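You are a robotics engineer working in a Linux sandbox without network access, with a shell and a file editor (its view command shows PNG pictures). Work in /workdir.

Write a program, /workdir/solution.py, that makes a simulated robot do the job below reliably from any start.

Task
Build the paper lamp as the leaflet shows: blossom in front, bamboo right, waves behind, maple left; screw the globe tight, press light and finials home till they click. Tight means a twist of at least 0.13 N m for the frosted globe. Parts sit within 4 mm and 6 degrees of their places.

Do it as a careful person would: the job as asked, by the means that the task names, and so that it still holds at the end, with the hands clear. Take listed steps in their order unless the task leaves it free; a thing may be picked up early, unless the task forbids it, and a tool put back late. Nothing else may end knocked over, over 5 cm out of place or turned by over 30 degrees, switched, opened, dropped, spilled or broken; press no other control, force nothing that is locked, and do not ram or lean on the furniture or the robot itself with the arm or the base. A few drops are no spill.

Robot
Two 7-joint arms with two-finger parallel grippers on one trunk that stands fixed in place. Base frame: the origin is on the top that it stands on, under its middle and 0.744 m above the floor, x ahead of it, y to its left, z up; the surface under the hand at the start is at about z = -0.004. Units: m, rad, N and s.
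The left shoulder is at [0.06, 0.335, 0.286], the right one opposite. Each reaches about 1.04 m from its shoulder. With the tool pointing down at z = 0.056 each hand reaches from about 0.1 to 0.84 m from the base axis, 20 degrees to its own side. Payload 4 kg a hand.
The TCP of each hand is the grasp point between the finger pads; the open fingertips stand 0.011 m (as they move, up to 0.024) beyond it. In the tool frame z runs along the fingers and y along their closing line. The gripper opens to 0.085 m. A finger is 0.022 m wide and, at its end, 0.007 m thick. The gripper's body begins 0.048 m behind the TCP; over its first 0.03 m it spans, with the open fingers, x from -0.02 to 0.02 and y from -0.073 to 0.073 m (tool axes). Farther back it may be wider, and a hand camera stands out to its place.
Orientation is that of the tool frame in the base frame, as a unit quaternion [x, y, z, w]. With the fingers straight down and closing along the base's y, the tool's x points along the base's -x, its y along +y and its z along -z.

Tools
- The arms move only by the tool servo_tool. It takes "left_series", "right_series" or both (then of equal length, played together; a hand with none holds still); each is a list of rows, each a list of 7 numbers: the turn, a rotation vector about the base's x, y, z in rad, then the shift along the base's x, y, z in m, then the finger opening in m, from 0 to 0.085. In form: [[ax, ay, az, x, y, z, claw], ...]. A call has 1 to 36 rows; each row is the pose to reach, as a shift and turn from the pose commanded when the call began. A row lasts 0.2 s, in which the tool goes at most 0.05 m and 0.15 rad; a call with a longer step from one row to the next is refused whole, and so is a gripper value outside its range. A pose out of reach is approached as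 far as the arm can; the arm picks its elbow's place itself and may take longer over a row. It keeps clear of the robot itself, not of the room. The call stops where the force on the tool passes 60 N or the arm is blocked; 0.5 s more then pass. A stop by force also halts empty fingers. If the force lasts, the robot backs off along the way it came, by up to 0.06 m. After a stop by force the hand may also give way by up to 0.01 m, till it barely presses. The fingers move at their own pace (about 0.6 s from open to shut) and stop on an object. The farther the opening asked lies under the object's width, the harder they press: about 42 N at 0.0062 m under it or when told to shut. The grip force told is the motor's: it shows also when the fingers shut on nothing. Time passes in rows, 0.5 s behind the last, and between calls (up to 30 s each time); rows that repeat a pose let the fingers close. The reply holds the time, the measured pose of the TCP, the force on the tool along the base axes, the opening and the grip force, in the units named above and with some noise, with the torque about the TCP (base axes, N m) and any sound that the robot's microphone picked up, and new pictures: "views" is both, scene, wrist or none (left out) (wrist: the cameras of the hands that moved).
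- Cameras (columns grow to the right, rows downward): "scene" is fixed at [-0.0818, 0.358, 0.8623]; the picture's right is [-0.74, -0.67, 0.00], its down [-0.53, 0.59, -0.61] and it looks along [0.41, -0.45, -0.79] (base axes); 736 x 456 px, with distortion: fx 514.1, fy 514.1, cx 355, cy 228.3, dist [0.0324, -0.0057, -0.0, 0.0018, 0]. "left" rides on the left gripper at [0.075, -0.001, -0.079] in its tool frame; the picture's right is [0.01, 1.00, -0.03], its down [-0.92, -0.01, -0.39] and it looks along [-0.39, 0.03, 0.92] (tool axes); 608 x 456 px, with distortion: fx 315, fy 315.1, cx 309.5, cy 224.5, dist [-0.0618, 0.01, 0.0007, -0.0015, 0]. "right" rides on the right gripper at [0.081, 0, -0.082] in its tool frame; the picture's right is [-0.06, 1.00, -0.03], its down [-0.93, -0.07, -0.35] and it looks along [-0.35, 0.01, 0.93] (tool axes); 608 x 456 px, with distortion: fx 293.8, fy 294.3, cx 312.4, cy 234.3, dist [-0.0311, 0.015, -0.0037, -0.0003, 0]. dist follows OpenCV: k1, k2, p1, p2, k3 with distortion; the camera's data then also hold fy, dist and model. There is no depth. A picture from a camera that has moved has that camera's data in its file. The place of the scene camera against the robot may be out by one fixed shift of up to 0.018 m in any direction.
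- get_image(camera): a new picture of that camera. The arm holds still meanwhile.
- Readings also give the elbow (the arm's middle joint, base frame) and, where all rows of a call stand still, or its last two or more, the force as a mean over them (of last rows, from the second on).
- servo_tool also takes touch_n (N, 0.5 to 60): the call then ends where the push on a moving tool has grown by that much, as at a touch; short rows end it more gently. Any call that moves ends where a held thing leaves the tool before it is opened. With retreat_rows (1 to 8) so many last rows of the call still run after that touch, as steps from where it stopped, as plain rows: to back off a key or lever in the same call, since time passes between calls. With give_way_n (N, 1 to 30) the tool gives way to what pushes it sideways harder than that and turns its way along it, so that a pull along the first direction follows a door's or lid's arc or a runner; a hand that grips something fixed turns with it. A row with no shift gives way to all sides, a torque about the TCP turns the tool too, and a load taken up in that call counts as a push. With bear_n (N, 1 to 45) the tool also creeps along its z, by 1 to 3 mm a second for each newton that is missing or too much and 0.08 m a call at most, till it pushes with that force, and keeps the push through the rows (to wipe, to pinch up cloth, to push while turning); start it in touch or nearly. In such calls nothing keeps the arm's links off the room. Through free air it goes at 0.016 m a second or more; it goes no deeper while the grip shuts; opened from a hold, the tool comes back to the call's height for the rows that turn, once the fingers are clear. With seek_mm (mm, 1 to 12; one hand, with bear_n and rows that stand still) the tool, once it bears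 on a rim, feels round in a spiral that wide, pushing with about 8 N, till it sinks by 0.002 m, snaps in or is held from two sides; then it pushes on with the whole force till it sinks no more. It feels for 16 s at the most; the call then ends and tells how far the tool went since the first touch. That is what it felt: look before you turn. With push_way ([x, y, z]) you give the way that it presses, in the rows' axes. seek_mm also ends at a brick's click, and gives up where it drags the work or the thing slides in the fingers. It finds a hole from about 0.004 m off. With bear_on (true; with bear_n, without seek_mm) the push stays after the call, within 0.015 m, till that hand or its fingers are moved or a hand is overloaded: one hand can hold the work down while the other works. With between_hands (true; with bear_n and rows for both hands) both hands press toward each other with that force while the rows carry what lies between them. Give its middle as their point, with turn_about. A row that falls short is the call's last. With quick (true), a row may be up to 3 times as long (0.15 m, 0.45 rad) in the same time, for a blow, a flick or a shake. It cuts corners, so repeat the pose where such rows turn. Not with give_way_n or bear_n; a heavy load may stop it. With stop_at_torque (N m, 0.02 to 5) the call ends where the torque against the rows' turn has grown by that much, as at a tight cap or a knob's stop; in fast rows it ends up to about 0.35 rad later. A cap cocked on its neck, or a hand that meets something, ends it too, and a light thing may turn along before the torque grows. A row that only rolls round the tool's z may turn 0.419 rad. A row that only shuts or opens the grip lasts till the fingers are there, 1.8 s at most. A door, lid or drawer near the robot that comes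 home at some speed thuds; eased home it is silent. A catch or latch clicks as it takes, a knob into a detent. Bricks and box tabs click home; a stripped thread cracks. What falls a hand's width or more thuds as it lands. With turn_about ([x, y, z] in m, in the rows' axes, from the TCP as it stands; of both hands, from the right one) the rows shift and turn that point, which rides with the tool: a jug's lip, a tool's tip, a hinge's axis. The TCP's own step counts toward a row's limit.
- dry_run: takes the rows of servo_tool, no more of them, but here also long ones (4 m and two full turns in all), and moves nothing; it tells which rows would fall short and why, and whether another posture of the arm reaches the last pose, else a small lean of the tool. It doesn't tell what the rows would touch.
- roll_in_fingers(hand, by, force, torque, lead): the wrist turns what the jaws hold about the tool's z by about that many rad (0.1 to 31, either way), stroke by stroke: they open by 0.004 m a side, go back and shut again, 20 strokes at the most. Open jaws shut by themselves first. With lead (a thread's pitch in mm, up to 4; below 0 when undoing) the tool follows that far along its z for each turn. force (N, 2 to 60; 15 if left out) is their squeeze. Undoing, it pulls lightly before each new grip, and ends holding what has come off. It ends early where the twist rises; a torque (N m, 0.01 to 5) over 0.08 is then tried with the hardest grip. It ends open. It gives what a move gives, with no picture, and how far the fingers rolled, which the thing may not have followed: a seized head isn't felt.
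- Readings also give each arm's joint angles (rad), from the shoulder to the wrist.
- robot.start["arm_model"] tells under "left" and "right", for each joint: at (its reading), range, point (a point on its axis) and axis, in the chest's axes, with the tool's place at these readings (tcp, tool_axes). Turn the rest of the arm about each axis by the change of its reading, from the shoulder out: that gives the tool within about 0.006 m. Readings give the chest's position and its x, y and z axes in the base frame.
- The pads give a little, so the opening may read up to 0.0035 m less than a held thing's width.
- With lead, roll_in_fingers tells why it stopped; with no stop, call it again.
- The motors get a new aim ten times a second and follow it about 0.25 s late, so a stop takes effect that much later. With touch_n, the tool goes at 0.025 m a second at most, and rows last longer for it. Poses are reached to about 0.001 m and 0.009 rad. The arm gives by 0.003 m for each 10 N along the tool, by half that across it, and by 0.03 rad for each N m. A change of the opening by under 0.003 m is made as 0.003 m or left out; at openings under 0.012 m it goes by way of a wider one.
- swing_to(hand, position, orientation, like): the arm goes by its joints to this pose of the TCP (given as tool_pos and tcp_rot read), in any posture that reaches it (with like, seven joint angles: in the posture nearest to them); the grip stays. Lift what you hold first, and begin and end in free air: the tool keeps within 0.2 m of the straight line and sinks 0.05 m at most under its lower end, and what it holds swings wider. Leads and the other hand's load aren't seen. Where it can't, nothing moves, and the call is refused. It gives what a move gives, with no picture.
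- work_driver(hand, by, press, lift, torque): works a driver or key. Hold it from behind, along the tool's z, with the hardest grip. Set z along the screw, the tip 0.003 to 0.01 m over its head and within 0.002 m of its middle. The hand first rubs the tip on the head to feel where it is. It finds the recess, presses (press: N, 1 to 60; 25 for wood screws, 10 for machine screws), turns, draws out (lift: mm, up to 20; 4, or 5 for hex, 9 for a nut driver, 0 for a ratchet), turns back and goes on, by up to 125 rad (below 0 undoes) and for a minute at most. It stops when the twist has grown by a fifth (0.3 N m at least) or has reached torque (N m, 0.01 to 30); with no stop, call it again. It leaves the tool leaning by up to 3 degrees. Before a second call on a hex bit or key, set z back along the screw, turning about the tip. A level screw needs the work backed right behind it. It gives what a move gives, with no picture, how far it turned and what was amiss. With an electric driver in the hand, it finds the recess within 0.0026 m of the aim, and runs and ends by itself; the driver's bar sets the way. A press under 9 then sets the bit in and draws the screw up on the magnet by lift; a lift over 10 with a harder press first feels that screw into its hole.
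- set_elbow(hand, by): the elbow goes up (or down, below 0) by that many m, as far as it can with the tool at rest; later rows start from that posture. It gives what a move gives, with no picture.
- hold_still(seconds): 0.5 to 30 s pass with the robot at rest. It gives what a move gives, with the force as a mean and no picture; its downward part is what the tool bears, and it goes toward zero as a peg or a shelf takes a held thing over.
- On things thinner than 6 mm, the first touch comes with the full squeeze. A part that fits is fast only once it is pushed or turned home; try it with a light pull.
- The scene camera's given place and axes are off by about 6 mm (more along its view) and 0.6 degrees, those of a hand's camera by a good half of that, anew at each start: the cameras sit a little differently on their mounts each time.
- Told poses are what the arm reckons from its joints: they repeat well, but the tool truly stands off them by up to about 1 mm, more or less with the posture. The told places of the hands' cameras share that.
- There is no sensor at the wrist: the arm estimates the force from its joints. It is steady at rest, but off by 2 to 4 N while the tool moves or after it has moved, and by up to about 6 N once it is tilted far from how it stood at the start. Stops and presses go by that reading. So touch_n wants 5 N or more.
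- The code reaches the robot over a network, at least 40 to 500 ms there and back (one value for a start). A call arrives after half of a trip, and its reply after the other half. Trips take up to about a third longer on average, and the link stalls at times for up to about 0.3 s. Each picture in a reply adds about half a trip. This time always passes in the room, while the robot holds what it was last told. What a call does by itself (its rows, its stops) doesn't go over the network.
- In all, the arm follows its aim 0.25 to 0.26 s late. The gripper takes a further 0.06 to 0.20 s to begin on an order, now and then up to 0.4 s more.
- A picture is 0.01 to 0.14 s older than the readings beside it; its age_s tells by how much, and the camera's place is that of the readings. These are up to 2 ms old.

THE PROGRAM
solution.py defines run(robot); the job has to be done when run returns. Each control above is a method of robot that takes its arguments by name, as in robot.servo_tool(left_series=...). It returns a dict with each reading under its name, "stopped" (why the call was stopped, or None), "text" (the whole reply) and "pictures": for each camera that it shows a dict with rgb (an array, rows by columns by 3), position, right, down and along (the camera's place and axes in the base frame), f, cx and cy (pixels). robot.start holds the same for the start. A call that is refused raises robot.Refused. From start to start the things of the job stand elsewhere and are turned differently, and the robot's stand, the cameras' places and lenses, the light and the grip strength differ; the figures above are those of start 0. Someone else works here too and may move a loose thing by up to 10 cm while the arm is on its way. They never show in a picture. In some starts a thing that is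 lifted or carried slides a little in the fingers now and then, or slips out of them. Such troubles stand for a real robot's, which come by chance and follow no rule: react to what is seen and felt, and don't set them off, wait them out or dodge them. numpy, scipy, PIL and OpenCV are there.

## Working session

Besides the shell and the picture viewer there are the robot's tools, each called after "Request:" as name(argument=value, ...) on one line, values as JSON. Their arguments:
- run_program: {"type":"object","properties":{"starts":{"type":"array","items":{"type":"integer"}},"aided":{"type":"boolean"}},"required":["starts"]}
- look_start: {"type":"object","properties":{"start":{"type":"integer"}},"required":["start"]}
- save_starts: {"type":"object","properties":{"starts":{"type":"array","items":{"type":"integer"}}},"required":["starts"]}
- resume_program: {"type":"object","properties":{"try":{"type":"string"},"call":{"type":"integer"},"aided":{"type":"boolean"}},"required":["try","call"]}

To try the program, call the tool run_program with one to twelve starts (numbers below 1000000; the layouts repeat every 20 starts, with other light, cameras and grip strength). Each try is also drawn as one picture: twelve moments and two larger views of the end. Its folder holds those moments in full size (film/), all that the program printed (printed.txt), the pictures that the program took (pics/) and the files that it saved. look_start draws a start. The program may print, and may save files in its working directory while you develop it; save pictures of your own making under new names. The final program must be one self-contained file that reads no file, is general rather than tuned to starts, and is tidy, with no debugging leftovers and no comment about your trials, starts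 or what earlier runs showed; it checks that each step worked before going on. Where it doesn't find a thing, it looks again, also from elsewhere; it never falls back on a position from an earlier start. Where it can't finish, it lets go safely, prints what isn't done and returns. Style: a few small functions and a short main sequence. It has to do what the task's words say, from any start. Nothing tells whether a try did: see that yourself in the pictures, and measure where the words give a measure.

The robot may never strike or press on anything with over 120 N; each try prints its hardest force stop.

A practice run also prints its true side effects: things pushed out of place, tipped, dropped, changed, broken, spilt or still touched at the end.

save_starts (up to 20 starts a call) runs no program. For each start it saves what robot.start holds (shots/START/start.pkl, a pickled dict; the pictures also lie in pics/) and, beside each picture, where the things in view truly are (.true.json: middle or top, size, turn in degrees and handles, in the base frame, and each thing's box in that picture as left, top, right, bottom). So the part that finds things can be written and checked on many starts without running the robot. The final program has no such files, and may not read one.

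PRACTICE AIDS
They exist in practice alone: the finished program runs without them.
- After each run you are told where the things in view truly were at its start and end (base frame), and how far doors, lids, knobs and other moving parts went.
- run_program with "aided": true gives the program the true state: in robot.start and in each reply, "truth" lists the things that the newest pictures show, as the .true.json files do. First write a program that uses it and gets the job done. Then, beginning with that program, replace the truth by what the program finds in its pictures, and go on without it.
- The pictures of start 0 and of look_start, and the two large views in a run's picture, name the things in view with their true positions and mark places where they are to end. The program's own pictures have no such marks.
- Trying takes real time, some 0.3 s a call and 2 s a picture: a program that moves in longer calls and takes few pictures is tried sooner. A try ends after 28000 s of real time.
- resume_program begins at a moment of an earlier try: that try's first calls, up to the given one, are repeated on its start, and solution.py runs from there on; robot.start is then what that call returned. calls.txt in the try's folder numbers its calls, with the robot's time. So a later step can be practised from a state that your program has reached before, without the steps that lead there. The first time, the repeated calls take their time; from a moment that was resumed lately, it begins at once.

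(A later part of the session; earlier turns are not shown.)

```bash
cd /workdir; cat dev/f_steps.py
```

```text
# ---------------------------------------------------------------- taking and putting

TIGHT = 0.19
# Each further try at putting a part aims off by so much (mm, in the tool's frame).
AIMS = [(0, 0, 0), (1.3, 0, 0), (0.3, 1.3, 0), (0.3, -1.3, 0), (-1.3, 0, 0)]


def held(arm):
    return arm.tool @ arm.load.pose


def carry(arm, pose, step=0.04, **options):
    return arm.move(pose @ arm.load.pose.inv, step, **options)


def check_load(arm, views):
    shift = slide(arm.load, views)
    log("  load", arm.load.kind.name, shift * 1000, dbg_err(Part(arm.load.kind, held(arm))))  #dbg
    if length(shift) > 0.0018:
        arm.load.pose += shift


def confirm(bench, part, views):
    """The pose of a loose part in the views; where it is gone or lies differently, the step has to begin anew."""
    seen = bench.refit(part, views)
    newest = fit(seen, views[-1:], (0.002, 0.002, 0.001, 0, 0, 0.05), bench.others(part))
    if seen.score < 0.2 or newest.score < 0.11:
        if part.just_seen:
            return part.pose
        bench.loose.remove(part)
        raise Lost(f"the {part.kind.name} was not where it had been", part.kind, part.middle)
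    if length(seen.pose.R[:, 2] - part.pose.R[:, 2]) > 0.4 or length((seen.middle - part.middle)[:2]) > 0.008:
        part.pose = seen.pose
        raise Mishap(f"the {part.kind.name} lies differently")
    return min(spins(seen.pose, part.kind.period or 0.01), key=lambda pose: np.abs(pose.R - part.pose.R).sum())


def take(bench, part, way):
    """Grips a loose part as planned, checking on it on the way down, and lifts it."""
    arm, grip, part.pose = way.arm, way.grip, way.start
    stands = [part.pose @ grip.tool @ Pose((0, side, -0.12)) for side in (-0.05, 0.05)]
    views = bench.look_from(arm, sorted(stands, key=lambda stand: length(stand.p - arm.tool.p)), OPEN)
    if len(views) < 2:
        views += bench.look_from(arm, [part.pose @ grip.tool], OPEN)
    confirm(bench, part, views)
    tool = part.pose @ grip.tool
    bench.travel(arm, arm.above(tool, tool.p[2] + 0.04), grip.width + SLACK)
    part.pose = confirm(bench, part, views + [arm.look()])
    tool = part.pose @ grip.tool
    arm.move(arm.above(tool, tool.p[2] + 0.035))
    bench.loose.remove(part)
    if arm.move(tool, 0.004, touch_n=8):
        if arm.tool.p[2] > tool.p[2] + 0.005:
            raise Lost(f"the fingers met something beside the {part.kind.name}", part.kind, part.middle)
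        arm.move(arm.tool + UP * 0.002)
    seat = arm.tool.inv(tool.p) * (1, 0, 1)
    # A post's first grip may wedge it in its holder; letting go once frees it.
    for opening in (0, grip.width + 0.006, 0) if part.kind.name == "post" else (0,):
        arm.fingers(opening)
    if abs(arm.width - grip.width) > 0.003:
        arm.fingers(grip.width + SLACK)
        raise Lost(f"the fingers missed the {part.kind.name}", part.kind, part.middle)
    arm.load, arm.source = Part(part.kind, grip.tool.inv + seat), part
    arm.move(arm.tool + UP * 0.025, 0.008)
    arm.rise(bench.clear_height(arm))


def let_go(bench, arm):
    """Opens the fingers and lifts the hand clear; gives the pose in which the part was left."""
    pose, arm.load = held(arm), None
    arm.fingers(arm.width + SLACK)
    arm.move(arm.tool + UP * 0.03, 0.01)
    arm.rise(bench.clear_height(arm))
    return pose


def set_down(bench, arm, pose):
    bench.travel(arm, pose @ arm.load.pose.inv + UP * 0.025)
    check_load(arm, [arm.look()])
    carry(arm, pose + UP * -0.015, 0.002, touch_n=6)
    arm.source.pose, arm.source.just_seen = let_go(bench, arm), False
    bench.loose.append(arm.source)


def fetch(bench, parts, goal):
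    """Takes the handiest of the parts in a grip that suits the goal; gives the arm and the goal as that grip turns it."""
    way, part = min(((plan_next(bench, part, goal), part) for part in parts), key=lambda choice: choice[0].cost)
    for _ in range(4):
        if way.arm is None:
            break
        log("PLAN", part.kind.name, part.middle, way.cost, way.arm.side, way.grip.tool.R[:, 2], way.grip.cost, "->", way.end.p)  #dbg
        try:
            take(bench, part, way)
        except Mishap as mishap:
            bench.failed_at.append(way.start @ way.grip.tool)
            if isinstance(mishap, Lost) and (part.just_seen or part.score < SURE):
                bench.ghosts.append(part.middle)
            raise
        if np.allclose(way.end.p, goal.p):
            return way.arm, goal.inv @ way.end
        set_down(bench, way.arm, way.end)
        way = plan_next(bench, part, goal)
    raise Mishap(f"no hand can get at the {part.kind.name}")


def sight(bench, arm, entry):
    """Brings the load to just over its entry (a pose on the base), with two looks at it and at the lamp."""
    tool = bench.base.pose @ entry @ arm.load.pose.inv + UP * 0.08
    views = bench.look_from(arm, [tool + -0.035 * unit(tool.R[:, 0] * (1, 1, 0))]) or bench.look_from(arm, [tool])
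    bench.check_lamp(views)
    bench.travel(arm, bench.base.pose @ entry @ arm.load.pose.inv + UP * 0.022)
    views.append(arm.look())
    bench.check_lamp(views)
    check_load(arm, views)
    arm.clicked = False
    return views


def pin(bench, views, corner):
    """Where the foot of a post's pin is."""
    post = bench.built["post", corner]
    part = Part(bench.kinds["pin"], post.pose @ Pose(bench.mm(0, 0, 152)))
    seen = fit(part, views, (0.002, 0.002, 0.0005, 0, 0, 0), bench.others(post), (8, 4, 2, 1.5))
    log("  pin", corner, seen.score, (seen.pose.p - part.pose.p) * 1000)  #dbg
    return (seen if seen.score > 0.28 else part).pose.p


def short_of(arm, goal):
    return held(arm).p[2] - goal.p[2]


def sink(arm, goal, depth):
    """Lowers the load into a fit that is so deep; where it lands on the rim, it is lifted and tried along a spiral."""
    rim = depth
    carry(arm, goal + UP * (rim + 0.008), 0.01)
    for i in range(16):
        aim = goal + turn(UP * 2.4 * i) @ X * 0.00075 * np.sqrt(i + (i > 0))
        if i:
            arm.play([arm.tool + UP * 0.003] + [(aim + UP * (rim + 0.004)) @ arm.load.pose.inv] * 2)
        carry(arm, aim + UP * (rim - 0.007), 0.002, touch_n=6)
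        rim = max(rim, short_of(arm, goal))
        log("  sink", i, (aim.p - goal.p)[:2] * 1000, (held(arm).p - goal.p - UP * depth) * 1000)  #dbg
        if short_of(arm, goal) < rim - 0.0035:
            return
    raise Mishap(f"the {arm.load.kind.name} did not go in")


def lower(arm, goal, leeway):
    """Straight down till the load bears, which it should within a leeway of the goal."""
    arm.move(arm.tool + UP * (-short_of(arm, goal) - 0.008), 0.004, touch_n=10)
    log("  lower", (held(arm).p - goal.p) * 1000)  #dbg
    if not -0.005 < short_of(arm, goal) < leeway:
        raise Mishap(f"the {arm.load.kind.name} did not bear where it should")


def press_home(bench, arm):
    """Presses the load down till it clicks: in the grip, and where that takes more, with the shut fingers on its top."""
    if not arm.clicked:
        arm.press(25)
    top = held(arm)(2 * arm.load.kind.middle)
    let_go(bench, arm)
    for force in (36, 45, 45):
        if not arm.clicked:
            over = Pose(top + UP * (fingertip(0) + 0.012), down(yaw_and_lean(arm.tool.R)[0]))
            arm.fingers(0)
            bench.travel(arm, over)
            arm.move(over + UP * -0.02, 0.003, touch_n=8)
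            arm.press(force)
            arm.rise(bench.clear_height(arm))
    if not arm.clicked:
        raise Stuck("a part did not click home")


def put_light(bench, arm, place):
    sight(bench, arm, place + bench.mm(0, 0, 20))
    sink(arm, bench.base.pose @ place, 0.02 * bench.scale)
    lower(arm, bench.base.pose @ place, 0.017)


def twist(arm, force):
    """Turns the load a little while pressing on it; gives the twist that it took, felt as the fingers let go."""
    arm.fingers(0)
    arm.rows([(0, 0, -0.03 * max(0, i), 0, 0, 0) for i in range(-6, 5)], bear_n=force, push_way=[0, 0, -1])
    moment = arm.moment[2]
    arm.fingers(arm.width + SLACK)
    log("  twist", force, moment - arm.moment[2])  #dbg
    return moment - arm.moment[2]


def put_globe(bench, arm, place):
    sight(bench, arm, place + bench.mm(0, 0, 11))
    sink(arm, bench.base.pose @ place, 0.0115 * bench.scale)


def screw_on(bench, arm):
    """Screws the globe tight; pressing keeps the light from turning along in its seat."""
    stopped = arm.call("roll_in_fingers", by=15, lead=1.5, torque=0.08)
    for _ in range(4):
        if not stopped:
            arm.call("roll_in_fingers", by=8, lead=1.5, torque=0.08)
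        stopped, tight = None, any(twist(arm, force) > TIGHT for force in (8, 22, 36))
        if tight:
            break
    log("  globe", (held(arm).p - bench.base.pose(bench.mm(0, 0, 56))) * 1000)  #dbg
    let_go(bench, arm)
    if not tight:
        raise Stuck("the globe did not come tight")


def put_post(bench, arm, place):
    sight(bench, arm, place + bench.mm(0, 0, 20))
    sink(arm, bench.base.pose @ place, 0.02 * bench.scale)
    lower(arm, bench.base.pose @ place, 0.006)


def put_board(bench, arm, place):
    """Slides a slat or panel down its grooves; one corner goes in first, which gives the other more room."""
    top = bench.mm(162)[0] - place.p[2]
    views = sight(bench, arm, place + UP * (top + 0.005))
    goal = bench.base.pose @ place
    ends = goal([bench.mm(x, 0, 0) + UP * top for x in (-50, 50)])
    near, far = sorted(ends, key=lambda end: length(end - views[-1].camera.p))
    along = unit((near - far) * (1, 1, 0))
    half = arm.load.shape.size[0] / 2
    corner = Pose(near - along * (0.05 * bench.scale - half))
    tilted = corner @ Pose(R=turn(np.cross(UP, along) * 0.09)) @ Pose(-along * half, goal.R)
    level = corner @ Pose(-along * half, goal.R)
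    carry(arm, tilted + (UP * 0.004 - along * 0.0013), 0.01)
    path = [tilted + (UP * -0.005 - along * 0.0013), tilted + (UP * -0.005 + along * 0.0015),
            level + (UP * -0.005 + along * 0.0015), level + UP * -0.006, level + UP * -0.02]
    tools = [arm.tool] + [pose @ arm.load.pose.inv for pose in path]
    stopped = arm.play([pose for a, b in zip(tools, tools[1:]) for pose in line(a, b, 0.0015)], touch_n=7)
    log("  board", stopped, (held(arm).p - level.p) * 1000)  #dbg
    if stopped:
        raise Mishap(f"the {arm.load.kind.name} caught on a post")
    depth = min(top + 0.002, arm.tool.p[2] - held(arm).p[2] + 0.076 - 0.02 * bench.scale)
    carry(arm, level + UP * -depth, 0.005, touch_n=12)
    log("  board", depth, (held(arm).p - level.p) * 1000)  #dbg
    if arm.load.kind.name == "panel":
        lower(arm, goal, 0.007)


def put_frame(bench, arm, place):
    views = sight(bench, arm, place + bench.mm(0, 0, 20))
    pins = bench.base.pose.inv([pin(bench, views[:1], i) for i in range(4)])
    yaw = np.mean([a * p[1] - b * p[0] for (a, b), p in zip(CORNERS, pins)]) / (0.1 * bench.scale)
    goal = bench.base.pose @ Pose(pins.mean(0), turn(UP * yaw) @ place.R)
    sink(arm, goal, 0.02 * bench.scale)
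    lower(arm, goal, 0.009)


def put_finial(bench, arm, place):
    sight(bench, arm, place + bench.mm(0, 0, 12))
    goal = bench.base.pose @ place
    sink(arm, goal, 0.011 * bench.scale)
    lower(arm, goal, 0.009)


def leaflet():
    """The steps in their order: part, slot, place on the base (mm, and quarter turns), and how it is put there."""
    sides = {"blossom": (-50, 0, 1), "bamboo": (0, -50, 0), "waves": (50, 0, 1), "maple": (0, 50, 0)}
    yield "light", 0, (0, 0, 10, 0), put_light
    yield "globe", 0, (0, 0, 56, 0), put_globe
    yield from (("post", i, (50 * a, 50 * b, 10, 0), put_post) for i, (a, b) in enumerate(CORNERS))
    for name, z in (("slat", 30), ("panel", 62)):
        yield from ((name, side, (x, y, z, quarters), put_board) for side, (x, y, quarters) in sides.items())
    yield "frame", 0, (0, 0, 163.3, 1), put_frame
    yield from (("finial", i, (50 * a, 50 * b, 171, 0), put_finial) for i, (a, b) in enumerate(CORNERS))


def panels_with(bench, picture):
    """The loose panel, if any, that gets this picture when all are matched to the pictures by their inks."""
    panels = [part for part in bench.loose if part.kind.name == "panel"]
    names = [name for name in INKS if ("panel", name) not in bench.built]

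    def mismatch(order):
        return sum(min(wrap(INKS[name] - np.degrees(np.arctan2(*panel.ink[::-1])), 360)**2, 45**2)
                   for name, panel in zip(order, panels))

    order = min(itertools.permutations(names), key=mismatch)
    return [panel for name, panel in zip(order, panels) if name == picture]


def inspect(bench, arm, part):
    """Whether a look from aside shows the part in its place."""
    inward = (bench.base.pose.p - part.pose.p) @ arm.tool.R[:, 1]
    views = [arm.look()] + bench.look_from(arm, [arm.tool @ Pose(Y * np.copysign(0.08, inward))])
    bench.check_lamp(views)
    dbg_built(bench, views, part)  #dbg
    return fit(part, views, (0.001, 0.001, 0.001, 0.002, 0.002, 0.002), bench.others(part), (3, 2)).score > 0.1


def build(bench, name, slot, where, put):
    kind, place = bench.kinds[name], Pose(bench.mm(*where[:3]), turn(UP * where[3] * np.pi / 2))
    parts = panels_with(bench, slot) if name == "panel" else [part for part in bench.loose if part.kind is kind]
    if not parts:
        raise Lost(f"the {name} was not found", kind, bench.base.pose.p)
    arm, spin = fetch(bench, parts, bench.base.pose @ place + UP * (0.07 if name == "slat" else 0.004))
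    aims = AIMS if put is put_board else AIMS[:2]
    for aim in aims:
        try:
            put(bench, arm, place @ Pose(R=spin.R) @ Pose(aim @ arm.load.pose.R * (0.001, 0.001, 0)))
            break
        except Mishap as trouble:
            log("RETRY", trouble)  #dbg
            if not arm.load or aim is aims[-1]:
                raise trouble
    {"light": press_home, "finial": press_home, "globe": screw_on}.get(name, let_go)(bench, arm)
    part = bench.built[name, slot] = Part(kind, bench.base.pose @ place)
    if not inspect(bench, arm, part) and bench.search(kind, part.middle, SURE):
        del bench.built[name, slot]
        raise Mishap(f"the {name} did not stay in its place")


def put_back(bench):
    for arm in bench.arms:
        if arm.load:
            set_down(bench, arm, arm.source.pose)


def do_step(bench, step):
    """Does a step of the leaflet, beginning anew after each mishap."""
    trouble, bench.failed_at = None, []
    for _ in range(6):
        try:
            log("STEP", step[:2])  #dbg
            put_back(bench)
            if isinstance(trouble, Lost):
                bench.search(trouble.kind, trouble.point)
            if step[:2] not in bench.built:
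                build(bench, *step)
            return
        except Mishap as mishap:
            log("MISHAP", mishap)  #dbg
            dbg_slip(bench, mishap)  #dbg
            trouble = mishap
            bench.failed_at += [arm.tool for arm in bench.arms]
    raise trouble


def run(robot):
    bench, steps = Bench(robot), list(leaflet())
    try:
        dbg_resume(bench, steps)  #dbg
        bench.survey()
        while steps:
            dbg_state(bench, steps)  #dbg
            do_step(bench, steps[0])
            steps.pop(0)
    except (Mishap, Stuck, robot.Refused) as trouble:
        print(f"Stopped: {trouble}. Not done:", ", ".join(f"{name} ({slot})" for name, slot, *_ in steps))
    for finish in (put_back, Bench.clear_hands):
        try:
            finish(bench)
        except (Mishap, robot.Refused) as trouble:
            print(f"While clearing up: {trouble}.")
```

```bash
cd /workdir; cat dev/d_arm.py; cat dev/x_dbg.py; cat dev/h.py; cat dev/build.sh; cat dev/t_plan.py; cat dev/res.sh
```

```text
# ---------------------------------------------------------------- the arms

def line(start, goal, step=0.04, long_way=False):
    """Poses along the straight way from start to goal."""
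    (yaw0, lean0), (yaw1, lean1) = yaw_and_lean(start.R), yaw_and_lean(goal.R)
    spin = wrap(yaw1 - yaw0)
    spin -= long_way * np.copysign(2 * np.pi, spin)
    n = int(max(length(goal.p - start.p), (abs(spin) + length(lean1 - lean0)) * min(0.28, 30 * step)) / step) + 1
    return [Pose(start.p + (goal.p - start.p) * f, down(yaw0 + spin * f, lean0 + (lean1 - lean0) * f))
            for f in np.arange(1, n + 1) / n]


@functools.cache
def hand_points(opening, width):
    """Points on the hand and wrist, with a margin, while it closes from an opening to a width."""
    gap, tip = 500 * opening, 1000 * fingertip(width)
    boxes = [((-12, 12), (500 * width + 3, gap + 8), (tip - 6, tip)), ((-12, 12), (gap, gap + 15), (tip - 42, tip - 5)),
             ((-17, 17), (gap, gap + 36), (tip - 58, tip - 39)), ((-19, 19), (gap, gap * 0.6 + 53), (-60, tip - 56)),
             ((-19, 19), (40, gap * 0.3 + 64), (-100, -46)), ((-23, 23), (0, 45), (-100, -46)),
             ((-40, 40), (0, 27), (-200, -100)), ((-27, 27), (0, 41), (-200, -100)),
             ((-59, -35), (0, 20), (-124, -81)), ((40, 105), (0, 25), (-125, -78)), ((35, 85), (0, 50), (-175, -138)),
             ((-50, 50), (0, 50), (-360, -200))]
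    points = []
    for box in boxes:
        step = 3 if box[2][1] > 0 else 5 if box[2][1] > -150 else 12
        lattice = np.stack(np.meshgrid(*(np.linspace(a, b, int((b - a) / step) + 2) for a, b in box)), -1).reshape(-1, 3)
        points.append(lattice[np.isclose(lattice[:, :, None], box).any((1, 2)) & (lattice[:, 1] >= 0)])
    points = np.concatenate(points) / 1000
    return np.float32(np.r_[points, points * (1, -1, 1)])


class Arm:
    """One arm with its hand and camera; load is the part that it holds, posed in the tool's frame."""

    def __init__(self, robot, side):
        self.robot, self.side, self.sign = robot, side, 1 if side == "left" else -1
        self.model = {key: np.array(value) for key, value in robot.start["arm_model"][side].items()}
        self.chest = np.array(robot.start["chest position"])
        self.shoulder = self.chest + self.model["point"][1]
        self.links = length(np.diff([*self.model["point"][[1, 3, 5]], self.model["tcp"]], axis=0))
        self.opening, self.load, self.source, self.wood, self.clicked = OPEN, None, None, None, False
        self.read(robot.start)
        picture = robot.start["pictures"][side]
        axes = Rotation.from_matrix(np.transpose([picture[axis] for axis in ("right", "down", "along")]))
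        self.mount = self.tool.inv @ Pose(picture["position"], axes.as_matrix())

    def read(self, reply):
        position, turned_by, self.q, self.moment, self.width = (
            np.array(reply[f"{self.side}_{key}"]) for key in ("tool_pos", "tcp_rot", "joint angles", "moment", "grip_width"))
        self.force = np.array(reply[f"{self.side}_ft_force"])  #dbg
        self.tool, self.reply = Pose(position, Rotation.from_quat(turned_by).as_matrix()), reply
        dbg_read(self)  #dbg
        self.clicked |= "snap" in reply["text"] or "click" in reply["text"]
        if self.load and (self.width < 0.5 * self.load.kind.width or "left the tool" in reply["text"]):
            kind, point, self.load = self.load.kind, self.tool(self.load.middle), None
            raise Lost(f"the {kind.name} slipped out of the fingers", kind, point)
        return reply["stopped"]

    def call(self, control, **arguments):
        return self.read(getattr(self.robot, control)(hand=self.side, **arguments))

    def look(self):
        return View(self, self.robot.get_image(camera=self.side)["pictures"][self.side])

    def reckon(self, q):
        """The tool's pose at joint angles q, and how it changes with them."""
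        m, R, t, points, axes = self.model, np.eye(3), self.chest, [], []
        for step, point, axis in zip(turn(m["axis"] * (q - m["at"])[:, None]), m["point"], m["axis"]):
            points.append(R @ point + t)
            axes.append(R @ axis)
            R = R @ step
            t = points[-1] - R @ point
        tool = Pose(R @ m["tcp"] + t, R @ m["tool_axes"].T)
        return tool, np.hstack([np.cross(axes, tool.p - points), axes]).T

    def nearer(self, q, goal, free=1):
        """Joint angles one least step nearer to the goal, and how far off it q is."""
        tool, J = self.reckon(q)
        miss, J = np.r_[goal.p - tool.p, rotvec(goal.R @ tool.R.T)], J * free
        step = J.T @ np.linalg.solve(J @ J.T + 1e-5 * np.eye(6), miss)
        return q + step * 0.4 / max(0.4, np.abs(step).max()), length(miss)

    def allows(self, q, margin):
        return np.all((q > self.model["range"][:, 0] + margin) & (q < self.model["range"][:, 1] - margin))

    def has_room(self, tool, margin):
        """Whether the arm and hand keep off the trunk's pole, the other arm and their own column."""
        links = np.linspace(self.shoulder, tool(-UP * self.links[2]), 12)[:, :2]
        hand = tool(hand_points(0.05, 0.05)[::60])
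        own, other = self.shoulder[:2], self.shoulder[:2] * (1, -1)
        girth = np.interp(hand[:, 2], (0.05, 0.12, 0.2), (0.04, 0.06, 0.1))
        gaps = [length(links) - 0.075, length(links - other) - 0.15, length(hand[:, :2]) - 0.07,
                length(hand[:, :2] - other) - girth, length(hand[:, :2] - own) - 0.065]
        return np.concatenate(gaps).min() > margin

    def posture(self, goal, margin=0.05):
        """Joint angles for a tool pose with the elbow up, or None where the arm can't take it."""
        m, (upper, fore, hand) = self.model, self.links
        to = goal(-UP * hand) - self.shoulder
        bend = np.arccos(np.clip((to @ to - upper**2 - fore**2) / (2 * upper * fore), -1, 1))
        if not (0.4 < bend < m["range"][3, 1] and self.has_room(goal, margin / 8)):
            return None
        lift = np.arccos(unit(to)[2]) - np.arctan2(fore * np.sin(bend), upper + fore * np.cos(bend))
        q = vec(np.arctan2(to[1], to[0]) * m["axis"][0, 2], lift, 0, bend, 0, np.pi - lift - bend, 0)
        q[6] = wrap(yaw_and_lean(goal.R)[0] - yaw_and_lean(self.reckon(q)[0].R)[0]) * np.sign(m["axis"][6, 2])
        for _ in range(14):
            q, miss = self.nearer(q, goal, vec(1, 1, 0, 1, 1, 1, 1))
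            if miss < 1e-3:
                return wrap(q) if self.allows(wrap(q), margin) else None
        return None

    def strain(self, q, poses):
        """How far the elbow would hang aside after these poses; endless where the arm would leave its range."""
        for pose in poses:
            q, miss = self.nearer(self.nearer(q, pose)[0], pose)
            if miss > 0.03 or not (self.allows(q, 0.03) and self.has_room(pose, 0)):
                return np.inf
        return abs(q[2] * np.sin(q[1]))

    def rows(self, rows, **options):
        series = [[*map(float, row), float(self.opening)] for row in rows]
        return self.read(self.robot.servo_tool(**{self.side + "_series": series}, **options))

    def play(self, poses, **options):
        """Goes through the poses; tells why it stopped short, if it did."""
        for i in range(0, len(poses), 36):
            stopped = self.rows([np.r_[rotvec(p.R @ self.tool.R.T), p.p - self.tool.p] for p in poses[i:i + 36]], **options)
            if stopped:
                return stopped
        return None

    def move(self, goal, step=0.04, **options):
        return self.play(line(self.tool, goal, step) + [goal], **options)

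    def fingers(self, opening):
        self.opening = opening
        self.rows(np.zeros((2, 6)))

    def press(self, force):
        """Presses down; it aims a little toward the shoulder, since the arm gives the other way."""
        way = unit(0.3 * unit((self.shoulder - self.tool.p) * (1, 1, 0)) - UP)
        self.rows(np.zeros((6, 6)), bear_n=force, push_way=way.tolist())
        log("  press", force, self.tool.p * 1000, self.force, self.clicked)  #dbg

    def above(self, pose, height):
        """The pose raised to a height at least; right by the other arm, the way up slants off its shoulder."""
        away = (pose.p - self.shoulder * (1, -1, 1)) * (1, 1, 0)
        lack = min(0.15, 0.06 + 0.5 * height) - length(away)
        return pose + (UP * max(0, height - pose.p[2]) + unit(away) * max(0, lack))

    def rise(self, height):
        if self.tool.p[2] < height - 0.003:
            self.move(self.above(self.tool, height))

    def travel(self, goal, height, opening=None):
        """Up to a height, across while the fingers take their opening, and straight down to the goal."""
        self.rise(height)
        over, self.opening = self.above(goal, height), opening or self.opening
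        ways = (line(self.tool, over, long_way=long_way) + line(over, goal) for long_way in (False, True))
        way = next((way for way in ways if self.strain(self.q, way) < 0.25), None)
        if way is None:
            self.move(self.tool + UP * 0.05)
            if not (self.swing(over + UP * 0.05) or self.swing(over)):
                self.detour(over)
            way = line(self.tool, over) + line(over, goal)
        self.play(way + [goal])
        if length(self.tool.p - goal.p) > 0.008 or length(rotvec(self.tool.R.T @ goal.R)) > 0.05:
            raise Mishap(f"the {self.side} hand did not get where it should")

    def swing(self, goal):
        """Tries to go to the goal by the joints, ending with the elbow up."""
        q, quaternion = self.posture(goal), Rotation.from_matrix(goal.R).as_quat()
        if q is None:
            return False
        try:
            log("swing", self.q, q)  #dbg
            self.call("swing_to", position=goal.p.tolist(), orientation=quaternion.tolist(), like=q.tolist())
        except self.robot.Refused:
            log("REFUSED")  #dbg
            return False
        return True

    def detour(self, goal):
        """Goes to a roomy place and there takes a posture from which the straight way leads to the goal."""
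        places = [self.shoulder + (0.33, y * self.sign, 0.15) for y in (-0.18, 0.1)]
        hubs = [Pose(place, down(yaw)) for place in places for yaw in np.arange(0, 6.28, 0.4)]
        hubs = [hub for hub in hubs if self.posture(hub) is not None]

        def effort(q, poses):
            return min(self.strain(q, poses), 9) + 0.02 * len(poses)

        self.move(min(hubs, key=lambda hub: effort(self.q, line(self.tool, hub))))
        self.swing(min(hubs, key=lambda hub: effort(self.posture(hub), line(hub, goal))))

    def over(self, point, bearing, height, offset=(0, 0)):
        """An upright tool pose with the point at an offset; at bearing 0 the camera is toward the shoulder."""
        x, y, _ = point - self.shoulder
        return Pose((*point[:2], height), down(np.arctan2(y, x) + self.sign * bearing)) @ Pose(-vec(*offset, 0))


import pickle, time
cv2.setNumThreads(1)
np.set_printoptions(precision=3, suppress=True, linewidth=200)
DBG = dict(time=0, truth=[], n=0, bench=None)
def _f(a):
    if isinstance(a, (float, np.floating)): return f"{a:.3f}"
    if isinstance(a, np.ndarray): return "[" + " ".join(f"{x:.3f}" if np.abs(a).max() < 0.7 else f"{x:.1f}" for x in a.ravel()) + "]"
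    return str(a)
def log(*a):
    with open("log.txt", "a") as f: print(f"{DBG['time']:.0f} #{DBG['n']}", *map(_f, a), file=f)
def dbg_read(arm):
    r = arm.reply; DBG["time"] = r["time"]
    extra = [l for l in r["text"].split("\n") if not l.startswith(("left", "right", "chest", "time"))]
    if extra and r["time"] > 0: log("   >", arm.side[0], arm.tool.p, "F", arm.force, "|".join(extra)[:260])
def dbg_err(part):
    T = [t for t in DBG["truth"] if part.kind.name in t["name"]]
    if not T: return "-"
    t = min(T, key=lambda t: length(part.middle - t["centre"]))
    return "err" + _f((part.middle - t["centre"]) * 1000) + (f" tilt{t['tilt']}" if t["tilt"] else "")
def _look(self):
    r = self.robot.get_image(camera=self.side); pic = r["pictures"][self.side]
    DBG["truth"] = r.get("truth") or []; DBG["n"] += 1; B = DBG["bench"]
    P = lambda p: (p.kind.name, p.pose.p, p.pose.R)
    jpg = cv2.imencode(".jpg", pic["rgb"][..., ::-1], [cv2.IMWRITE_JPEG_QUALITY, 97, cv2.IMWRITE_JPEG_SAMPLING_FACTOR, cv2.IMWRITE_JPEG_SAMPLING_FACTOR_444])[1]
    pickle.dump(dict(pic=dict(pic, rgb=None), jpg=jpg, p=self.tool.p, R=self.tool.R, w=self.width, q=self.q, truth=DBG["truth"], side=self.side,
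                     mount=(self.mount.p, self.mount.R), wood=self.wood, scale=B.scale, load=self.load and P(self.load),
                     parts=[P(p) for p in B.others() if p], nbuilt=len(B.built)), open(f"v{DBG['n']}.pkl", "wb"))
    return View(self, pic)
Arm.look = _look
_init = Bench.__init__
def _binit(self, robot): _init(self, robot); DBG["bench"] = self
Bench.__init__ = _binit
def dbg_others(bench, views):
    out = []
    for p in bench.loose:
        o = bench.others(p)
        if views[0].shows(p.pose(p.shape.points[::7]), o).mean() > 0.8: out.append(f"{p.kind.name[:3]}{settle(p, views, o).score / p.score:.1f}")
    log("  others", *out)
def dbg_built(bench, arm, part):
    v = arm.look(); s = fit(part, [v], (0.002, 0.002, 0.002, 0.01, 0.01, 0.01), bench.others(part))
    log("BUILT", part.kind.name, s.score, (s.middle - part.middle) * 1000, dbg_err(part), "cpu", time.process_time())
def dbg_load(arm, views):
    b = arm.load; vs = [v.from_tool() for v in views]
    n = fit(b, vs, (0.0003, 0.0003, 0.0003, 0.001, 0.001, 0.001), reaches=(3, 2))
    s = fit(b, vs, (0.002, 0.0005, 0.002, 0.005, 0.05, 0.005), reaches=(10, 6, 3, 2))
    log("  load", b.kind.name, n.score, s.score, (s.pose.p - b.pose.p) * 1000, rotvec(s.pose.R @ b.pose.R.T)[1], dbg_err(Part(b.kind, held(arm))), "w", float(arm.width))
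def dbg_twist(arm):
    arm.fingers(0); arm.rows([[0, 0, -0.03 * i, 0, 0, 0] for i in range(1, 5)]); a = arm.reply[arm.side + "_moment"][2]
    arm.fingers(arm.width + 0.012); return a - arm.reply[arm.side + "_moment"][2]
def dbg_end(bench):
    for arm in bench.arms:
        if arm not in bench.parked:
            arm.look(); log("END", [(t["name"][-5:], t["centre"], t["tilt"]) for t in DBG["truth"] if t["tilt"] > 4])
def dbg_built(bench, views, part):
    o = bench.others(part)
    s = [fit(Part(part.kind, part.pose + UP * z), views, (0.0005, 0.0005, 0.0005, 0.002, 0.002, 0.002), o, (3, 2)) for z in (0, 0.004, 0.008, 0.02)]
    log("BUILT", part.kind.name, np.array([x.score for x in s]), (s[0].middle - part.middle) * 1000, dbg_err(part), "cpu", time.process_time())
class Quit(Mishap): pass
def dbg_slip(bench, m):
    if "slipped" in str(m): dbg_end(bench)
class Counting:
    def __init__(s, r): s.r = r
    def __getattr__(s, k):
        if k not in ("start", "Refused"): DBG["calls"] = DBG.get("calls", 0) + 1
        return getattr(s.r, k)
def dbg_state(bench, steps):
    P = lambda p: (p.kind.name, p.pose.p, p.pose.R, p.score, getattr(p, "ink", None))
    log("STATE", len(steps), "call", DBG["calls"])
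    pickle.dump(dict(steps=len(steps), scale=bench.scale, base=P(bench.base), loose=[P(p) for p in bench.loose], built={k: P(p) for k, p in bench.built.items()}, holders=[P(p) for p in bench.holders], calls=DBG["calls"], n=DBG["n"],
                     arms=[(a.mount.p, a.mount.R, a.wood, a.opening, a in bench.parked) for a in bench.arms]), open(f"state{len(steps)}.pkl", "wb"))
RESUME = None
def dbg_resume(bench, steps):
    if not RESUME: return
    import base64, io
    d = pickle.loads(base64.b64decode(RESUME[0])); m = np.load(io.BytesIO(base64.b64decode(RESUME[1]))); open("maps.npz", "wb").write(base64.b64decode(RESUME[1]))
    bench.scale = d["scale"]; bench.kinds = K = kit_kinds(bench.scale); bench.grain = m["grain"].astype(np.float32); bench.area = m["area"]; DBG["calls"] = d["calls"]; DBG["n"] = d["n"]
    def mk(p):
        q = Part(K[p[0]], Pose(p[1], p[2]), p[3]); q.ink = p[4]; return q
    bench.base = mk(d["base"]); bench.holders = [mk(p) for p in d.get("holders", [])]; bench.loose = [mk(p) for p in d["loose"]]; bench.built = {k: mk(p) for k, p in d["built"].items()}
    for a, (p, R, wood, opening, parked) in zip(bench.arms, d["arms"]):
        a.mount, a.wood, a.opening = Pose(p, R), wood, opening
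        if parked: bench.parked.append(a)
    del steps[:len(steps) - d["steps"]]; bench.survey = lambda: None
_run = run
def run(robot): _run(Counting(robot))
# offline harness
import sys,pickle,glob,os,time
sys.path.insert(0,'/workdir/dev')
for _f in sorted(glob.glob('/workdir/dev/[a-g]_*.py')): exec(compile(open(_f).read(),_f,'exec'))
from mont import mont
np.set_printoptions(precision=2, suppress=True, linewidth=200)
class FakeArm: mount=None; load=None
def load_view(arm,f):
    d=pickle.load(open(f,'rb')); pic=d['pic']; arm.tool=Pose(d['p'],d['R']); arm.width=d['w']
    cam=Pose(pic['position'],Rotation.from_matrix(np.array([pic['right'],pic['down'],pic['along']]).T).as_matrix())
    if arm.mount is None: arm.mount=arm.tool.inv@cam
    v=View(arm,pic); v.truth=d['truth']; v.name=f; v.told=arm.tool.inv@cam; return v
def tr(v,n): return [t for t in v.truth if n in t['name']]
def calibrated(d,side,redo=False):
    arm=FakeArm(); c=f'{d}/{side}_cal.cache'
    if os.path.exists(c) and not redo:
        m,b,s,q=pickle.load(open(c,'rb')); arm.mount=Pose(*m); return arm,Pose(*b),s,q
    vs=[load_view(arm,f) for f in sorted(glob.glob(f'{d}/{side}cal*.pkl')+glob.glob(f'{d}/{side}over.pkl'))]
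    t=tr(vs[-1],'lamp base')[0]; mount_from_pads(arm,vs)
    b,s,q=calibrate(arm,vs,Pose([*t['centre'][:2],-0.004],turn(UP*wrap(np.radians(t['yaw']+2),np.pi/2))),t['size'][0]/.138*1.02)
    pickle.dump(((arm.mount.p,arm.mount.R),(b.p,b.R),s,q),open(c,'wb')); return arm,b,s,q
def overlay(v,items,centre=None,size=0.08,out=400):
    if centre is None: z=1; o=np.zeros(2); im=v.lens['rgb'][...,::-1]
    else:
        h=size/2*v.lens['f']/v.camera.inv(centre)[2]; o=v.project(centre)-h; z=out/2/h
        im=cv2.warpAffine(v.lens['rgb'][...,::-1].copy(),np.c_[np.eye(2)*z,-o*z],(out,out),flags=cv2.INTER_CUBIC)
    im=(255*(im/255.)**.7).astype(np.uint8).copy()
    for sh,pose,*col in items:
        P,_=sh.outline(pose.inv(v.camera.p)); outer=np.ones(len(P),bool)
        if len(P) and hasattr(v,'parts') and not col: P=P[v.shows(pose(P),[q for q in v.parts if q.pose is not pose])]
        for u,k in zip((v.project(pose(P))-o)*z,outer): cv2.circle(im,(int(u[0]*8),int(u[1]*8)),8 if centre is not None else 4,col[0] if col else (0,255,0) if k else (255,255,0),-1,cv2.LINE_AA,3)
    return im
SETS=sorted(glob.glob('/workdir/runs/003*')+glob.glob('/workdir/runs/007*'))
def backproject(v,uv,z):
    P=vec(0.3,0,z); L=v.lens; d=v.camera.R@vec((uv[0]-L['cx'])/L['f'],(uv[1]-L['cy'])/L['f'],1); P=v.camera.p+d*(z-v.camera.p[2])/d[2]
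    for _ in range(5):
        u=v.project(P); J=np.c_[v.project(P+X*1e-4)-u,v.project(P+Y*1e-4)-u]/1e-4; P[:2]+=np.linalg.solve(J,np.array(uv)-u)
    return P
def all_views(d,side):
    arm,b,s,q=calibrated(d,side)
    return arm,b,s,{os.path.basename(f)[1:-4]:load_view(arm,f) for f in sorted(glob.glob(f'{d}/{side}*.pkl'))}
def true_parts(views):
    out=[]
    for v in views:
        for t in v.truth:
            k=[k for k in('base','light','globe','finial','post','slat','panel','frame') if k in t['name']]
            if k and not any(o[0]==k[0] and length(vec(*o[2]['centre'])-t['centre'])<0.005 for o in out):
                out.append((k[0],Pose([*t['centre'][:2],t['foot_top_z'][0]],turn(UP*np.radians(t['yaw']))),t))
    return out
def set_wood(arm,views,b,s):
    P=b(np.array(circle(33,30,n=24))*s/1000); arm.wood=np.median(hue(np.concatenate([v.colours(P)[v.shows(P)] for v in views])),0)
_K={}
def lv(run,n):
    d=pickle.load(open(f'/workdir/runs/{run}/v{n}.pkl','rb')); arm=FakeArm(); arm.tool=Pose(d['p'],d['R']); arm.width=d['w']; arm.mount=Pose(*d['mount']); arm.wood=d['wood']; arm.side=d['side']
    K=None
    if d['scale']: K=_K.get(d['scale']) or _K.setdefault(d['scale'],kit_kinds(d['scale']))
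    mk=lambda p: Part(K[p[0]],Pose(p[1],p[2]))
    arm.load=d['load'] and mk(d['load'])
    v=View(arm,dict(d['pic'],rgb=cv2.imdecode(d['jpg'],1)[...,::-1].copy())); v.truth=d['truth']; v.parts=[mk(p) for p in d['parts']]; v.nbuilt=d['nbuilt']; v.K=K; v.d=d
    return v
def dbg_read(a): pass
def log(*a): pass
class Rb: start=pickle.load(open('/workdir/shots/0/start.pkl','rb'))
def bench_at(run,n):
    B=Bench(Rb); v=lv(run,n); B.base=v.parts[0]; B.scale=v.d['scale']; B.kinds=v.K
    B.built={(p.kind.name,i):p for i,p in enumerate(v.parts[1:1+v.nbuilt])}; B.loose=v.parts[1+v.nbuilt:]; B.area[:]=1
    f=f'/workdir/runs/{run}/maps.npz'
    if os.path.exists(f): m=np.load(f); B.grain=m['grain'].astype(np.float32); B.area=m['area']
    return B,v
def dbg_err(p): return ''
def survey_views(run,side='left'):
    out=[]
    for n in range(1,19):
        if not os.path.exists(f'/workdir/runs/{run}/v{n}.pkl'): break
        v=lv(run,n)
        if any(p.kind.name=='post' for p in v.parts): break
        out.append(v)
    n=len(out)+1; first=lv(run,n); own=next((w for w in (lv(run,k) for k in range(n,n+150) if os.path.exists(f'/workdir/runs/{run}/v{k}.pkl')) if w.arm.side==side),None)
    if own is None: return None,None
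    vs=[v for v in out if v.arm.side==side]
    for v in vs: v.arm.mount,v.arm.wood=own.arm.mount,own.arm.wood
    return vs,first
RUNS=[os.path.basename(d) for d in sorted(glob.glob('/workdir/runs/01[78]*')+glob.glob('/workdir/runs/02[1-9]*')) if os.path.exists(d+'/v17.pkl') and os.path.exists(d+'/v1.pkl')]
#!/bin/bash
cd /workdir
if [ "$1" = dbg ]; then (echo 'import os; os.environ["OPENBLAS_NUM_THREADS"]="1"'; cat dev/[a-g]_*.py dev/x_dbg.py $2) > solution.py; else cat dev/[a-g]_*.py | grep -v '#dbg$' > solution.py; fi
python3 -m py_compile solution.py && wc -l solution.py; d=bak/$(date +%d%H%M); mkdir -p $d; cp dev/[a-g]_*.py $d
from h import *
cv2.setNumThreads(1)
seen=set(); R=[]
for r in RUNS[::-1]:
    k=int(r[9:])%20
    if k not in seen: seen.add(k); R.append(r)
for run in sorted(R,key=lambda r:int(r[9:])%20)[int(sys.argv[1])::int(sys.argv[2])] if sys.argv[1].isdigit() else [a.replace('/','_start') for a in sys.argv[1:]]:
    n=next(n for n in range(10,20) if any(p.kind.name=='post' for p in lv(run,n).parts)); B,v=bench_at(run,n); b=B.base.pose
    B.holders=[Part(B.kinds['holder'],p.pose) for p in B.loose if p.kind.name=='post']
    out=run[9:]+('' if B.grain.any() else '(nomap)'); t0=time.time()
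    for name,slot,g,_ in leaflet():
        P=[p for p in B.loose if p.kind.name==name]
        if not P: out+=' none'; continue
        p=P[0]; goal=b@Pose(B.mm(*g[:3]),turn(UP*g[3]*np.pi/2))+UP*(0.07 if name=='slat' else 0.004); o=' '+name[:2]+':'
        for i in range(4):
            c,arm,grip,now,then=plan_next(B,p,goal)
            if arm is None: o+=f'XXX{p.middle}'; break
            final=length(then.p-goal.p)<1e-6; o+='E'*int(grip.cost==6)
            o+=f"{arm.side[0]}{np.degrees(np.arccos(min(1,-(now@grip.tool).R[2,2]))):.0f}:{c:.0f}"; p.pose=then
            if final: break
            o+='>'
        if i or c>8: out+=o
        B.loose.remove(p); p.pose=b@Pose(B.mm(*g[:3]),turn(UP*g[3]*np.pi/2)); B.built[name,slot]=p
    print(out,f'{time.time()-t0:.0f}s',flush=True)
#!/bin/bash
# res.sh run/start stepsleft [extra.py] : debug build that resumes from that state; prints the call number
d=/workdir/runs/${1/\//_start}
python3 - <<P > /tmp/res.py
import base64,pickle,sys
print("RESUME =",[base64.b64encode(open("$d/"+f,"rb").read()) for f in ("state$2.pkl","maps.npz")])
print("call",pickle.load(open("$d/state$2.pkl","rb"))["calls"],file=sys.stderr)
P
[ -n "$3" ] && cat $3 >> /tmp/res.py
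/workdir/dev/build.sh dbg /tmp/res.py
```

```bash
cd /workdir/dev; cat lg; grep -h "refit finial" ../runs/02[35]_start*/log.txt | wc -l; for r in 319 422 306; do echo == $r; grep -E "finial" ../runs/025_start$r/log.txt | grep -E "notice|PLAN|refit|MISHAP" | cut -c1-170 | tail -32; done
```

```text
#!/bin/bash
# lg run/start [regex]  : compact log
f=/workdir/runs/${1/\//_start}/log.txt
grep -E "${2:-.}" $f | sed -e 's/stopped in row [0-9]* ([a-z]* hand): the force on the tool changed.*/TOUCH/; s/stopped in row [0-9]* ([a-z]* hand): /STOP /; s/the [a-z]* tool went since the first touch/went/; s/; the commanded pose.*//; s/\([[ -]\)0\./\1./g' | cut -c1-190
208
== 319
1335 #145 PLAN finial [0.163 0.070 0.004] 8.176 left [0.0 0.0 -1.0] 0.000 -> [0.344 -0.066 0.159]
1346 #147 refit finial 0.580 [-0.121 0.329 0.326] 0.578 [-0.148 0.390 0.524] True -
1349 #148 refit finial 0.522 [-0.056 0.192 -0.331] 0.513 [-0.073 0.134 -0.569] True -
1394 #152 PLAN finial [0.249 0.178 0.009] 9.952 right [0.0 0.0 -1.0] 0.000 -> [0.327 0.027 0.159]
1421 #154 refit finial 0.597 [0.441 -0.169 -0.121] 0.592 [0.530 -0.136 -0.391] True -
1424 #155 refit finial 0.545 [0.6 0.1 -1.0] 0.545 [0.7 0.1 -1.3] True -
1467 #159 PLAN finial [0.213 0.202 0.010] 10.039 right [0.0 0.0 -1.0] 0.000 -> [0.250 -0.082 0.159]
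1483 #161 refit finial 0.605 [-0.138 0.283 0.062] 0.616 [-0.098 0.373 -0.188] True -
1486 #162 refit finial 0.578 [-0.206 0.246 -0.464] 0.574 [-0.228 0.313 -0.568] True -
1541 #166 PLAN finial [0.086 0.274 0.005] 23.182 right [0.6 0.0 -0.8] 2.520 -> [0.138 0.142 0.000]
1554 #168 refit finial 0.538 [-0.8 0.4 -0.8] 0.531 [-1.0 0.5 -1.2] True -
1557 #169 refit finial 0.429 [-0.424 0.482 -0.551] 0.413 [-0.504 0.455 -0.559] True -
1565 #169 MISHAP the fingers missed the finial
1598 #173 notice finial [0.084 0.275 0.001] True 0.496 -
1598 #173 PLAN finial [0.084 0.275 0.001] 88.581 right [0.6 0.0 -0.8] 2.520 -> [0.138 0.142 0.000]
1633 #175 refit finial 0.546 [0.8 0.8 1.6] 0.540 [1.2 0.5 2.1] True -
1636 #176 refit finial 0.451 [1.4 0.4 3.0] 0.473 [1.6 0.1 3.3] True -
1644 #176 MISHAP the fingers missed the finial
1708 #184 notice finial [0.088 0.274 0.006] True 0.284 -
1708 #184 PLAN finial [0.088 0.274 0.006] 42.932 right [0.6 0.0 -0.8] 2.520 -> [0.138 0.142 0.000]
1726 #186 refit finial 0.473 [-0.8 -0.3 -1.1] 0.491 [-1.0 -0.1 -1.6] True -
1730 #187 refit finial 0.437 [-1.1 -0.1 -1.6] 0.435 [-1.3 -0.0 -1.8] True -
1737 #187 MISHAP the fingers missed the finial
1802 #195 notice finial [0.597 0.476 0.008] False 0.160 -
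1802 #195 MISHAP the finial was not found
1890 #207 notice finial [0.087 0.274 0.006] True 0.175 -
1890 #207 PLAN finial [0.087 0.274 0.006] 52.905 right [0.6 0.0 -0.8] 2.520 -> [0.138 0.142 0.000]
1915 #209 refit finial 0.558 [-1.0 1.0 -1.8] 0.558 [-1.3 1.3 -2.4] True -
1922 #210 refit finial 0.430 [-0.8 1.0 -1.5] 0.414 [-0.8 1.1 -1.6] True -
1930 #210 MISHAP the fingers missed the finial
2009 #218 notice finial [0.597 0.478 0.007] False 0.118 -
2009 #218 MISHAP the finial was not found
== 422
104 #16 notice finial [0.250 0.107 0.012] True 0.565 -
104 #16 notice finial [0.198 0.024 0.012] True 0.554 -
104 #16 notice finial [0.208 0.167 0.011] True 0.542 -
104 #16 notice finial [0.140 0.205 0.006] False 0.466 -
1340 #158 PLAN finial [0.250 0.107 0.012] 8.216 left [0.0 0.0 -1.0] 0.000 -> [0.312 -0.143 0.162]
1357 #160 refit finial 0.639 [0.3 0.2 0.7] 0.634 [0.3 0.3 1.1] True -
1360 #161 refit finial 0.563 [0.206 0.150 0.164] 0.573 [0.200 0.093 0.203] True -
1393 #165 PLAN finial [0.198 0.024 0.012] 9.215 left [0.0 0.0 -1.0] 0.000 -> [0.300 -0.049 0.162]
1411 #167 refit finial 0.606 [0.206 0.381 0.222] 0.614 [0.243 0.410 0.579] True -
1414 #168 refit finial 0.576 [0.167 0.203 -0.062] 0.572 [0.108 0.197 0.005] True -
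1446 #172 PLAN finial [0.208 0.167 0.011] 9.360 right [0.0 0.0 -1.0] 0.000 -> [0.218 -0.156 0.162]
1470 #174 refit finial 0.584 [-0.7 1.1 -0.2] 0.572 [-0.7 1.1 -0.3] True -
1472 #175 refit finial 0.518 [-0.8 0.9 0.2] 0.505 [-0.9 0.7 0.3] True -
1502 #179 PLAN finial [0.140 0.205 0.006] 108.777 right [1.0 0.0 -0.3] 2.520 -> [0.444 -0.046 0.011]
1516 #181 refit finial 0.322 [1.2 0.9 5.9] 0.425 [2.2 3.1 -3.7] False -
1516 #181 MISHAP the finial lies differently
1516 #181 MISHAP no hand can get at the finial
1516 #181 MISHAP no hand can get at the finial
1516 #181 MISHAP no hand can get at the finial
1516 #181 MISHAP no hand can get at the finial
1516 #181 MISHAP no hand can get at the finial
== 306
1256 #161 refit finial 0.443 [-1.7 -0.5 -1.2] 0.437 [-1.9 -0.6 -1.7] True -
1292 #165 PLAN finial [0.327 0.171 0.013] 8.843 left [0.0 0.0 -1.0] 0.000 -> [0.338 0.059 0.169]
1309 #167 refit finial 0.560 [-1.2 0.0 -0.2] 0.526 [-1.1 0.1 -0.3] True -
1312 #168 refit finial 0.546 [-1.0 -0.1 -0.4] 0.552 [-0.9 -0.1 -0.7] True -
1350 #172 PLAN finial [0.283 0.315 0.013] 9.932 left [0.1 0.0 -1.0] 0.000 -> [0.231 -0.031 0.169]
1365 #174 refit finial 0.526 [-1.6 -0.3 -0.3] 0.536 [-1.7 -0.3 -0.5] True -
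1368 #175 refit finial 0.439 [-1.8 -0.3 -1.2] 0.443 [-1.9 -0.3 -1.7] True -
1436 #179 PLAN finial [0.461 0.165 0.013] 117.482 left [1.0 0.0 0.1] 2.520 -> [0.486 -0.040 0.012]
1458 #181 refit finial 0.204 [1.9 0.3 -6.5] 0.320 [-1.2 0.1 0.1] True -
1458 #181 MISHAP the finial lies differently
1458 #181 PLAN finial [0.460 0.165 0.013] 22.850 left [-0.4 0.0 -0.9] 2.520 -> [0.446 0.006 0.002]
1469 #183 refit finial 0.371 [0.9 0.3 6.5] 0.359 [1.0 0.3 7.1] True -
1473 #184 refit finial 0.368 [0.9 0.6 5.7] 0.341 [1.1 0.6 -1.3] True -
1482 #184 MISHAP the fingers missed the finial
1564 #196 notice finial [0.464 0.164 0.012] True 0.237 -
1564 #196 PLAN finial [0.464 0.164 0.012] 67.869 right [0.7 0.0 -0.7] 2.520 -> [0.216 0.172 0.002]
1589 #198 refit finial 0.287 [1.7 -1.3 -0.4] 0.234 [0.451 -0.329 0.300] False err[127.4 103.8 -165.0]
1593 #199 refit finial 0.247 [1.2 -1.1 0.2] 0.272 [0.5 -1.1 0.7] True err[126.8 104.1 -164.4]
1608 #199 MISHAP the finial slipped out of the fingers
1628 #204 notice finial [0.284 0.135 0.011] False 0.554 err[-54.5 75.9 -166.2]
1628 #204 PLAN finial [0.284 0.135 0.011] 122.256 left [-0.7 0.0 0.7] 2.520 -> [0.486 0.052 0.012]
1641 #206 refit finial 0.495 [0.3 0.1 0.7] 0.514 [-2.8 1.6 3.6] True -
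1644 #207 refit finial 0.380 [-0.2 -0.7 -0.7] 0.419 [-2.4 1.4 5.0] True err[-54.6 75.2 -166.9]
1669 #208 PLAN finial [0.482 0.043 -0.001] 72.664 left [-1.0 0.0 -0.0] 2.520 -> [0.450 0.016 0.012]
1675 #210 refit finial 0.310 [-0.1 3.0 6.6] 0.311 [-0.5 4.9 0.3] False err[143.9 -13.3 -171.7]
1679 #211 refit finial 0.292 [-0.1 2.7 6.6] 0.282 [0.2 3.3 4.9] False err[144.0 -13.7 -171.7]
1702 #212 PLAN finial [0.447 0.005 0.006] 17.947 left [0.7 0.0 -0.7] 2.520 -> [0.216 0.172 0.002]
1719 #214 refit finial 0.407 [-1.0 1.3 -0.3] 0.398 [-0.9 1.3 -0.5] False err[108.4 -52.6 -171.7]
1723 #215 refit finial 0.443 [-0.1 1.0 -1.1] 0.442 [-0.1 1.2 -1.8] False err[109.3 -52.8 -172.5]
1749 #216 PLAN finial [0.216 0.172 0.007] 2.434 right [0.0 0.0 -1.0] 0.000 -> [0.239 0.068 0.169]
1762 #218 refit finial 0.574 [3.2 -0.9 0.0] 0.556 [3.1 -0.9 -0.1] True err[-118.9 112.4 -170.2]
1765 #219 refit finial 0.467 [3.2 -0.9 -0.2] 0.444 [3.0 -1.0 -0.6] True err[-118.9 112.4 -170.4]
```

```bash
cd /workdir/dev; ./lg 025/319 | awk '$1>=1541 && $1<=1740' | cut -c1-200; sed -n 1,400p ../runs/025_start319/calls.txt | tail -1 | cut -c1-300; awk '{print}' ../runs/025_start319/calls.txt | grep -nE "15(5[5-9]|6[0-9])\." | cut -c1-260
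```

```text
1541 #166   base .299 [.265 -.306 .047] err[.2 .7 1.2] 9.966
1541 #166 BUILT finial [.338 .195 .141 .084] [-.279 -.650 -.170] - cpu 75.518
1541 #166 STATE 1 call 689
1541 #166 STEP ('finial', 3)
1541 #166 PLAN finial [.086 .274 .005] 23.182 right [.6 .0 -.8] 2.520 -> [.138 .142 .000]
1554 #168 refit finial .538 [-.8 .4 -.8] .531 [-1.0 .5 -1.2] True -
1557 #169 refit finial .429 [-.424 .482 -.551] .413 [-.504 .455 -.559] True -
1565 #169 MISHAP the fingers missed the finial
1565 #169 STEP ('finial', 3)
1569 #169 swing [1.3 .4 .4 1.3 -.8 1.4 -1.6] [-.8 .0 .0 1.5 -.0 1.7 2.5]
1598 #173 notice finial [.084 .275 .001] True .496 -
1598 #173 PLAN finial [.084 .275 .001] 88.581 right [.6 .0 -.8] 2.520 -> [.138 .142 .000]
1617 #173 swing [-.6 .0 .3 1.5 -.0 1.7 2.5] [1.1 .4 .0 1.7 -.8 1.0 -1.5]
1633 #175 refit finial .546 [.8 .8 1.6] .540 [1.2 .5 2.1] True -
1636 #176 refit finial .451 [1.4 .4 3.0] .473 [1.6 .1 3.3] True -
1644 #176 MISHAP the fingers missed the finial
1644 #176 STEP ('finial', 3)
1648 #176 swing [1.1 .3 .0 1.4 -.7 1.3 -1.7] [-.8 .0 .0 1.5 -.0 1.7 2.5]
1708 #184 notice finial [.088 .274 .006] True .284 -
1708 #184 PLAN finial [.088 .274 .006] 42.932 right [.6 .0 -.8] 2.520 -> [.138 .142 .000]
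1718 #184 swing [-.0 -.1 -.3 1.8 -.0 1.4 -2.3] [1.0 .5 .0 1.5 -.7 1.2 -1.3]
1726 #186 refit finial .473 [-.8 -.3 -1.1] .491 [-1.0 -.1 -1.6] True -
1730 #187 refit finial .437 [-1.1 -.1 -1.6] .435 [-1.3 -.0 -1.8] True -
1737 #187 MISHAP the fingers missed the finial
1737 #187 STEP ('finial', 3)
400 959.5 s servo_tool
693:693 1556.9 s servo_tool
694:694 1557.2 s get_image
695:695 1560.7 s servo_tool
696:696 1562.0 s servo_tool
697:697 1563.5 s servo_tool
698:698 1565.1 s servo_tool
699:699 1567.9 s servo_tool
700:700 1569.3 s servo_tool
```

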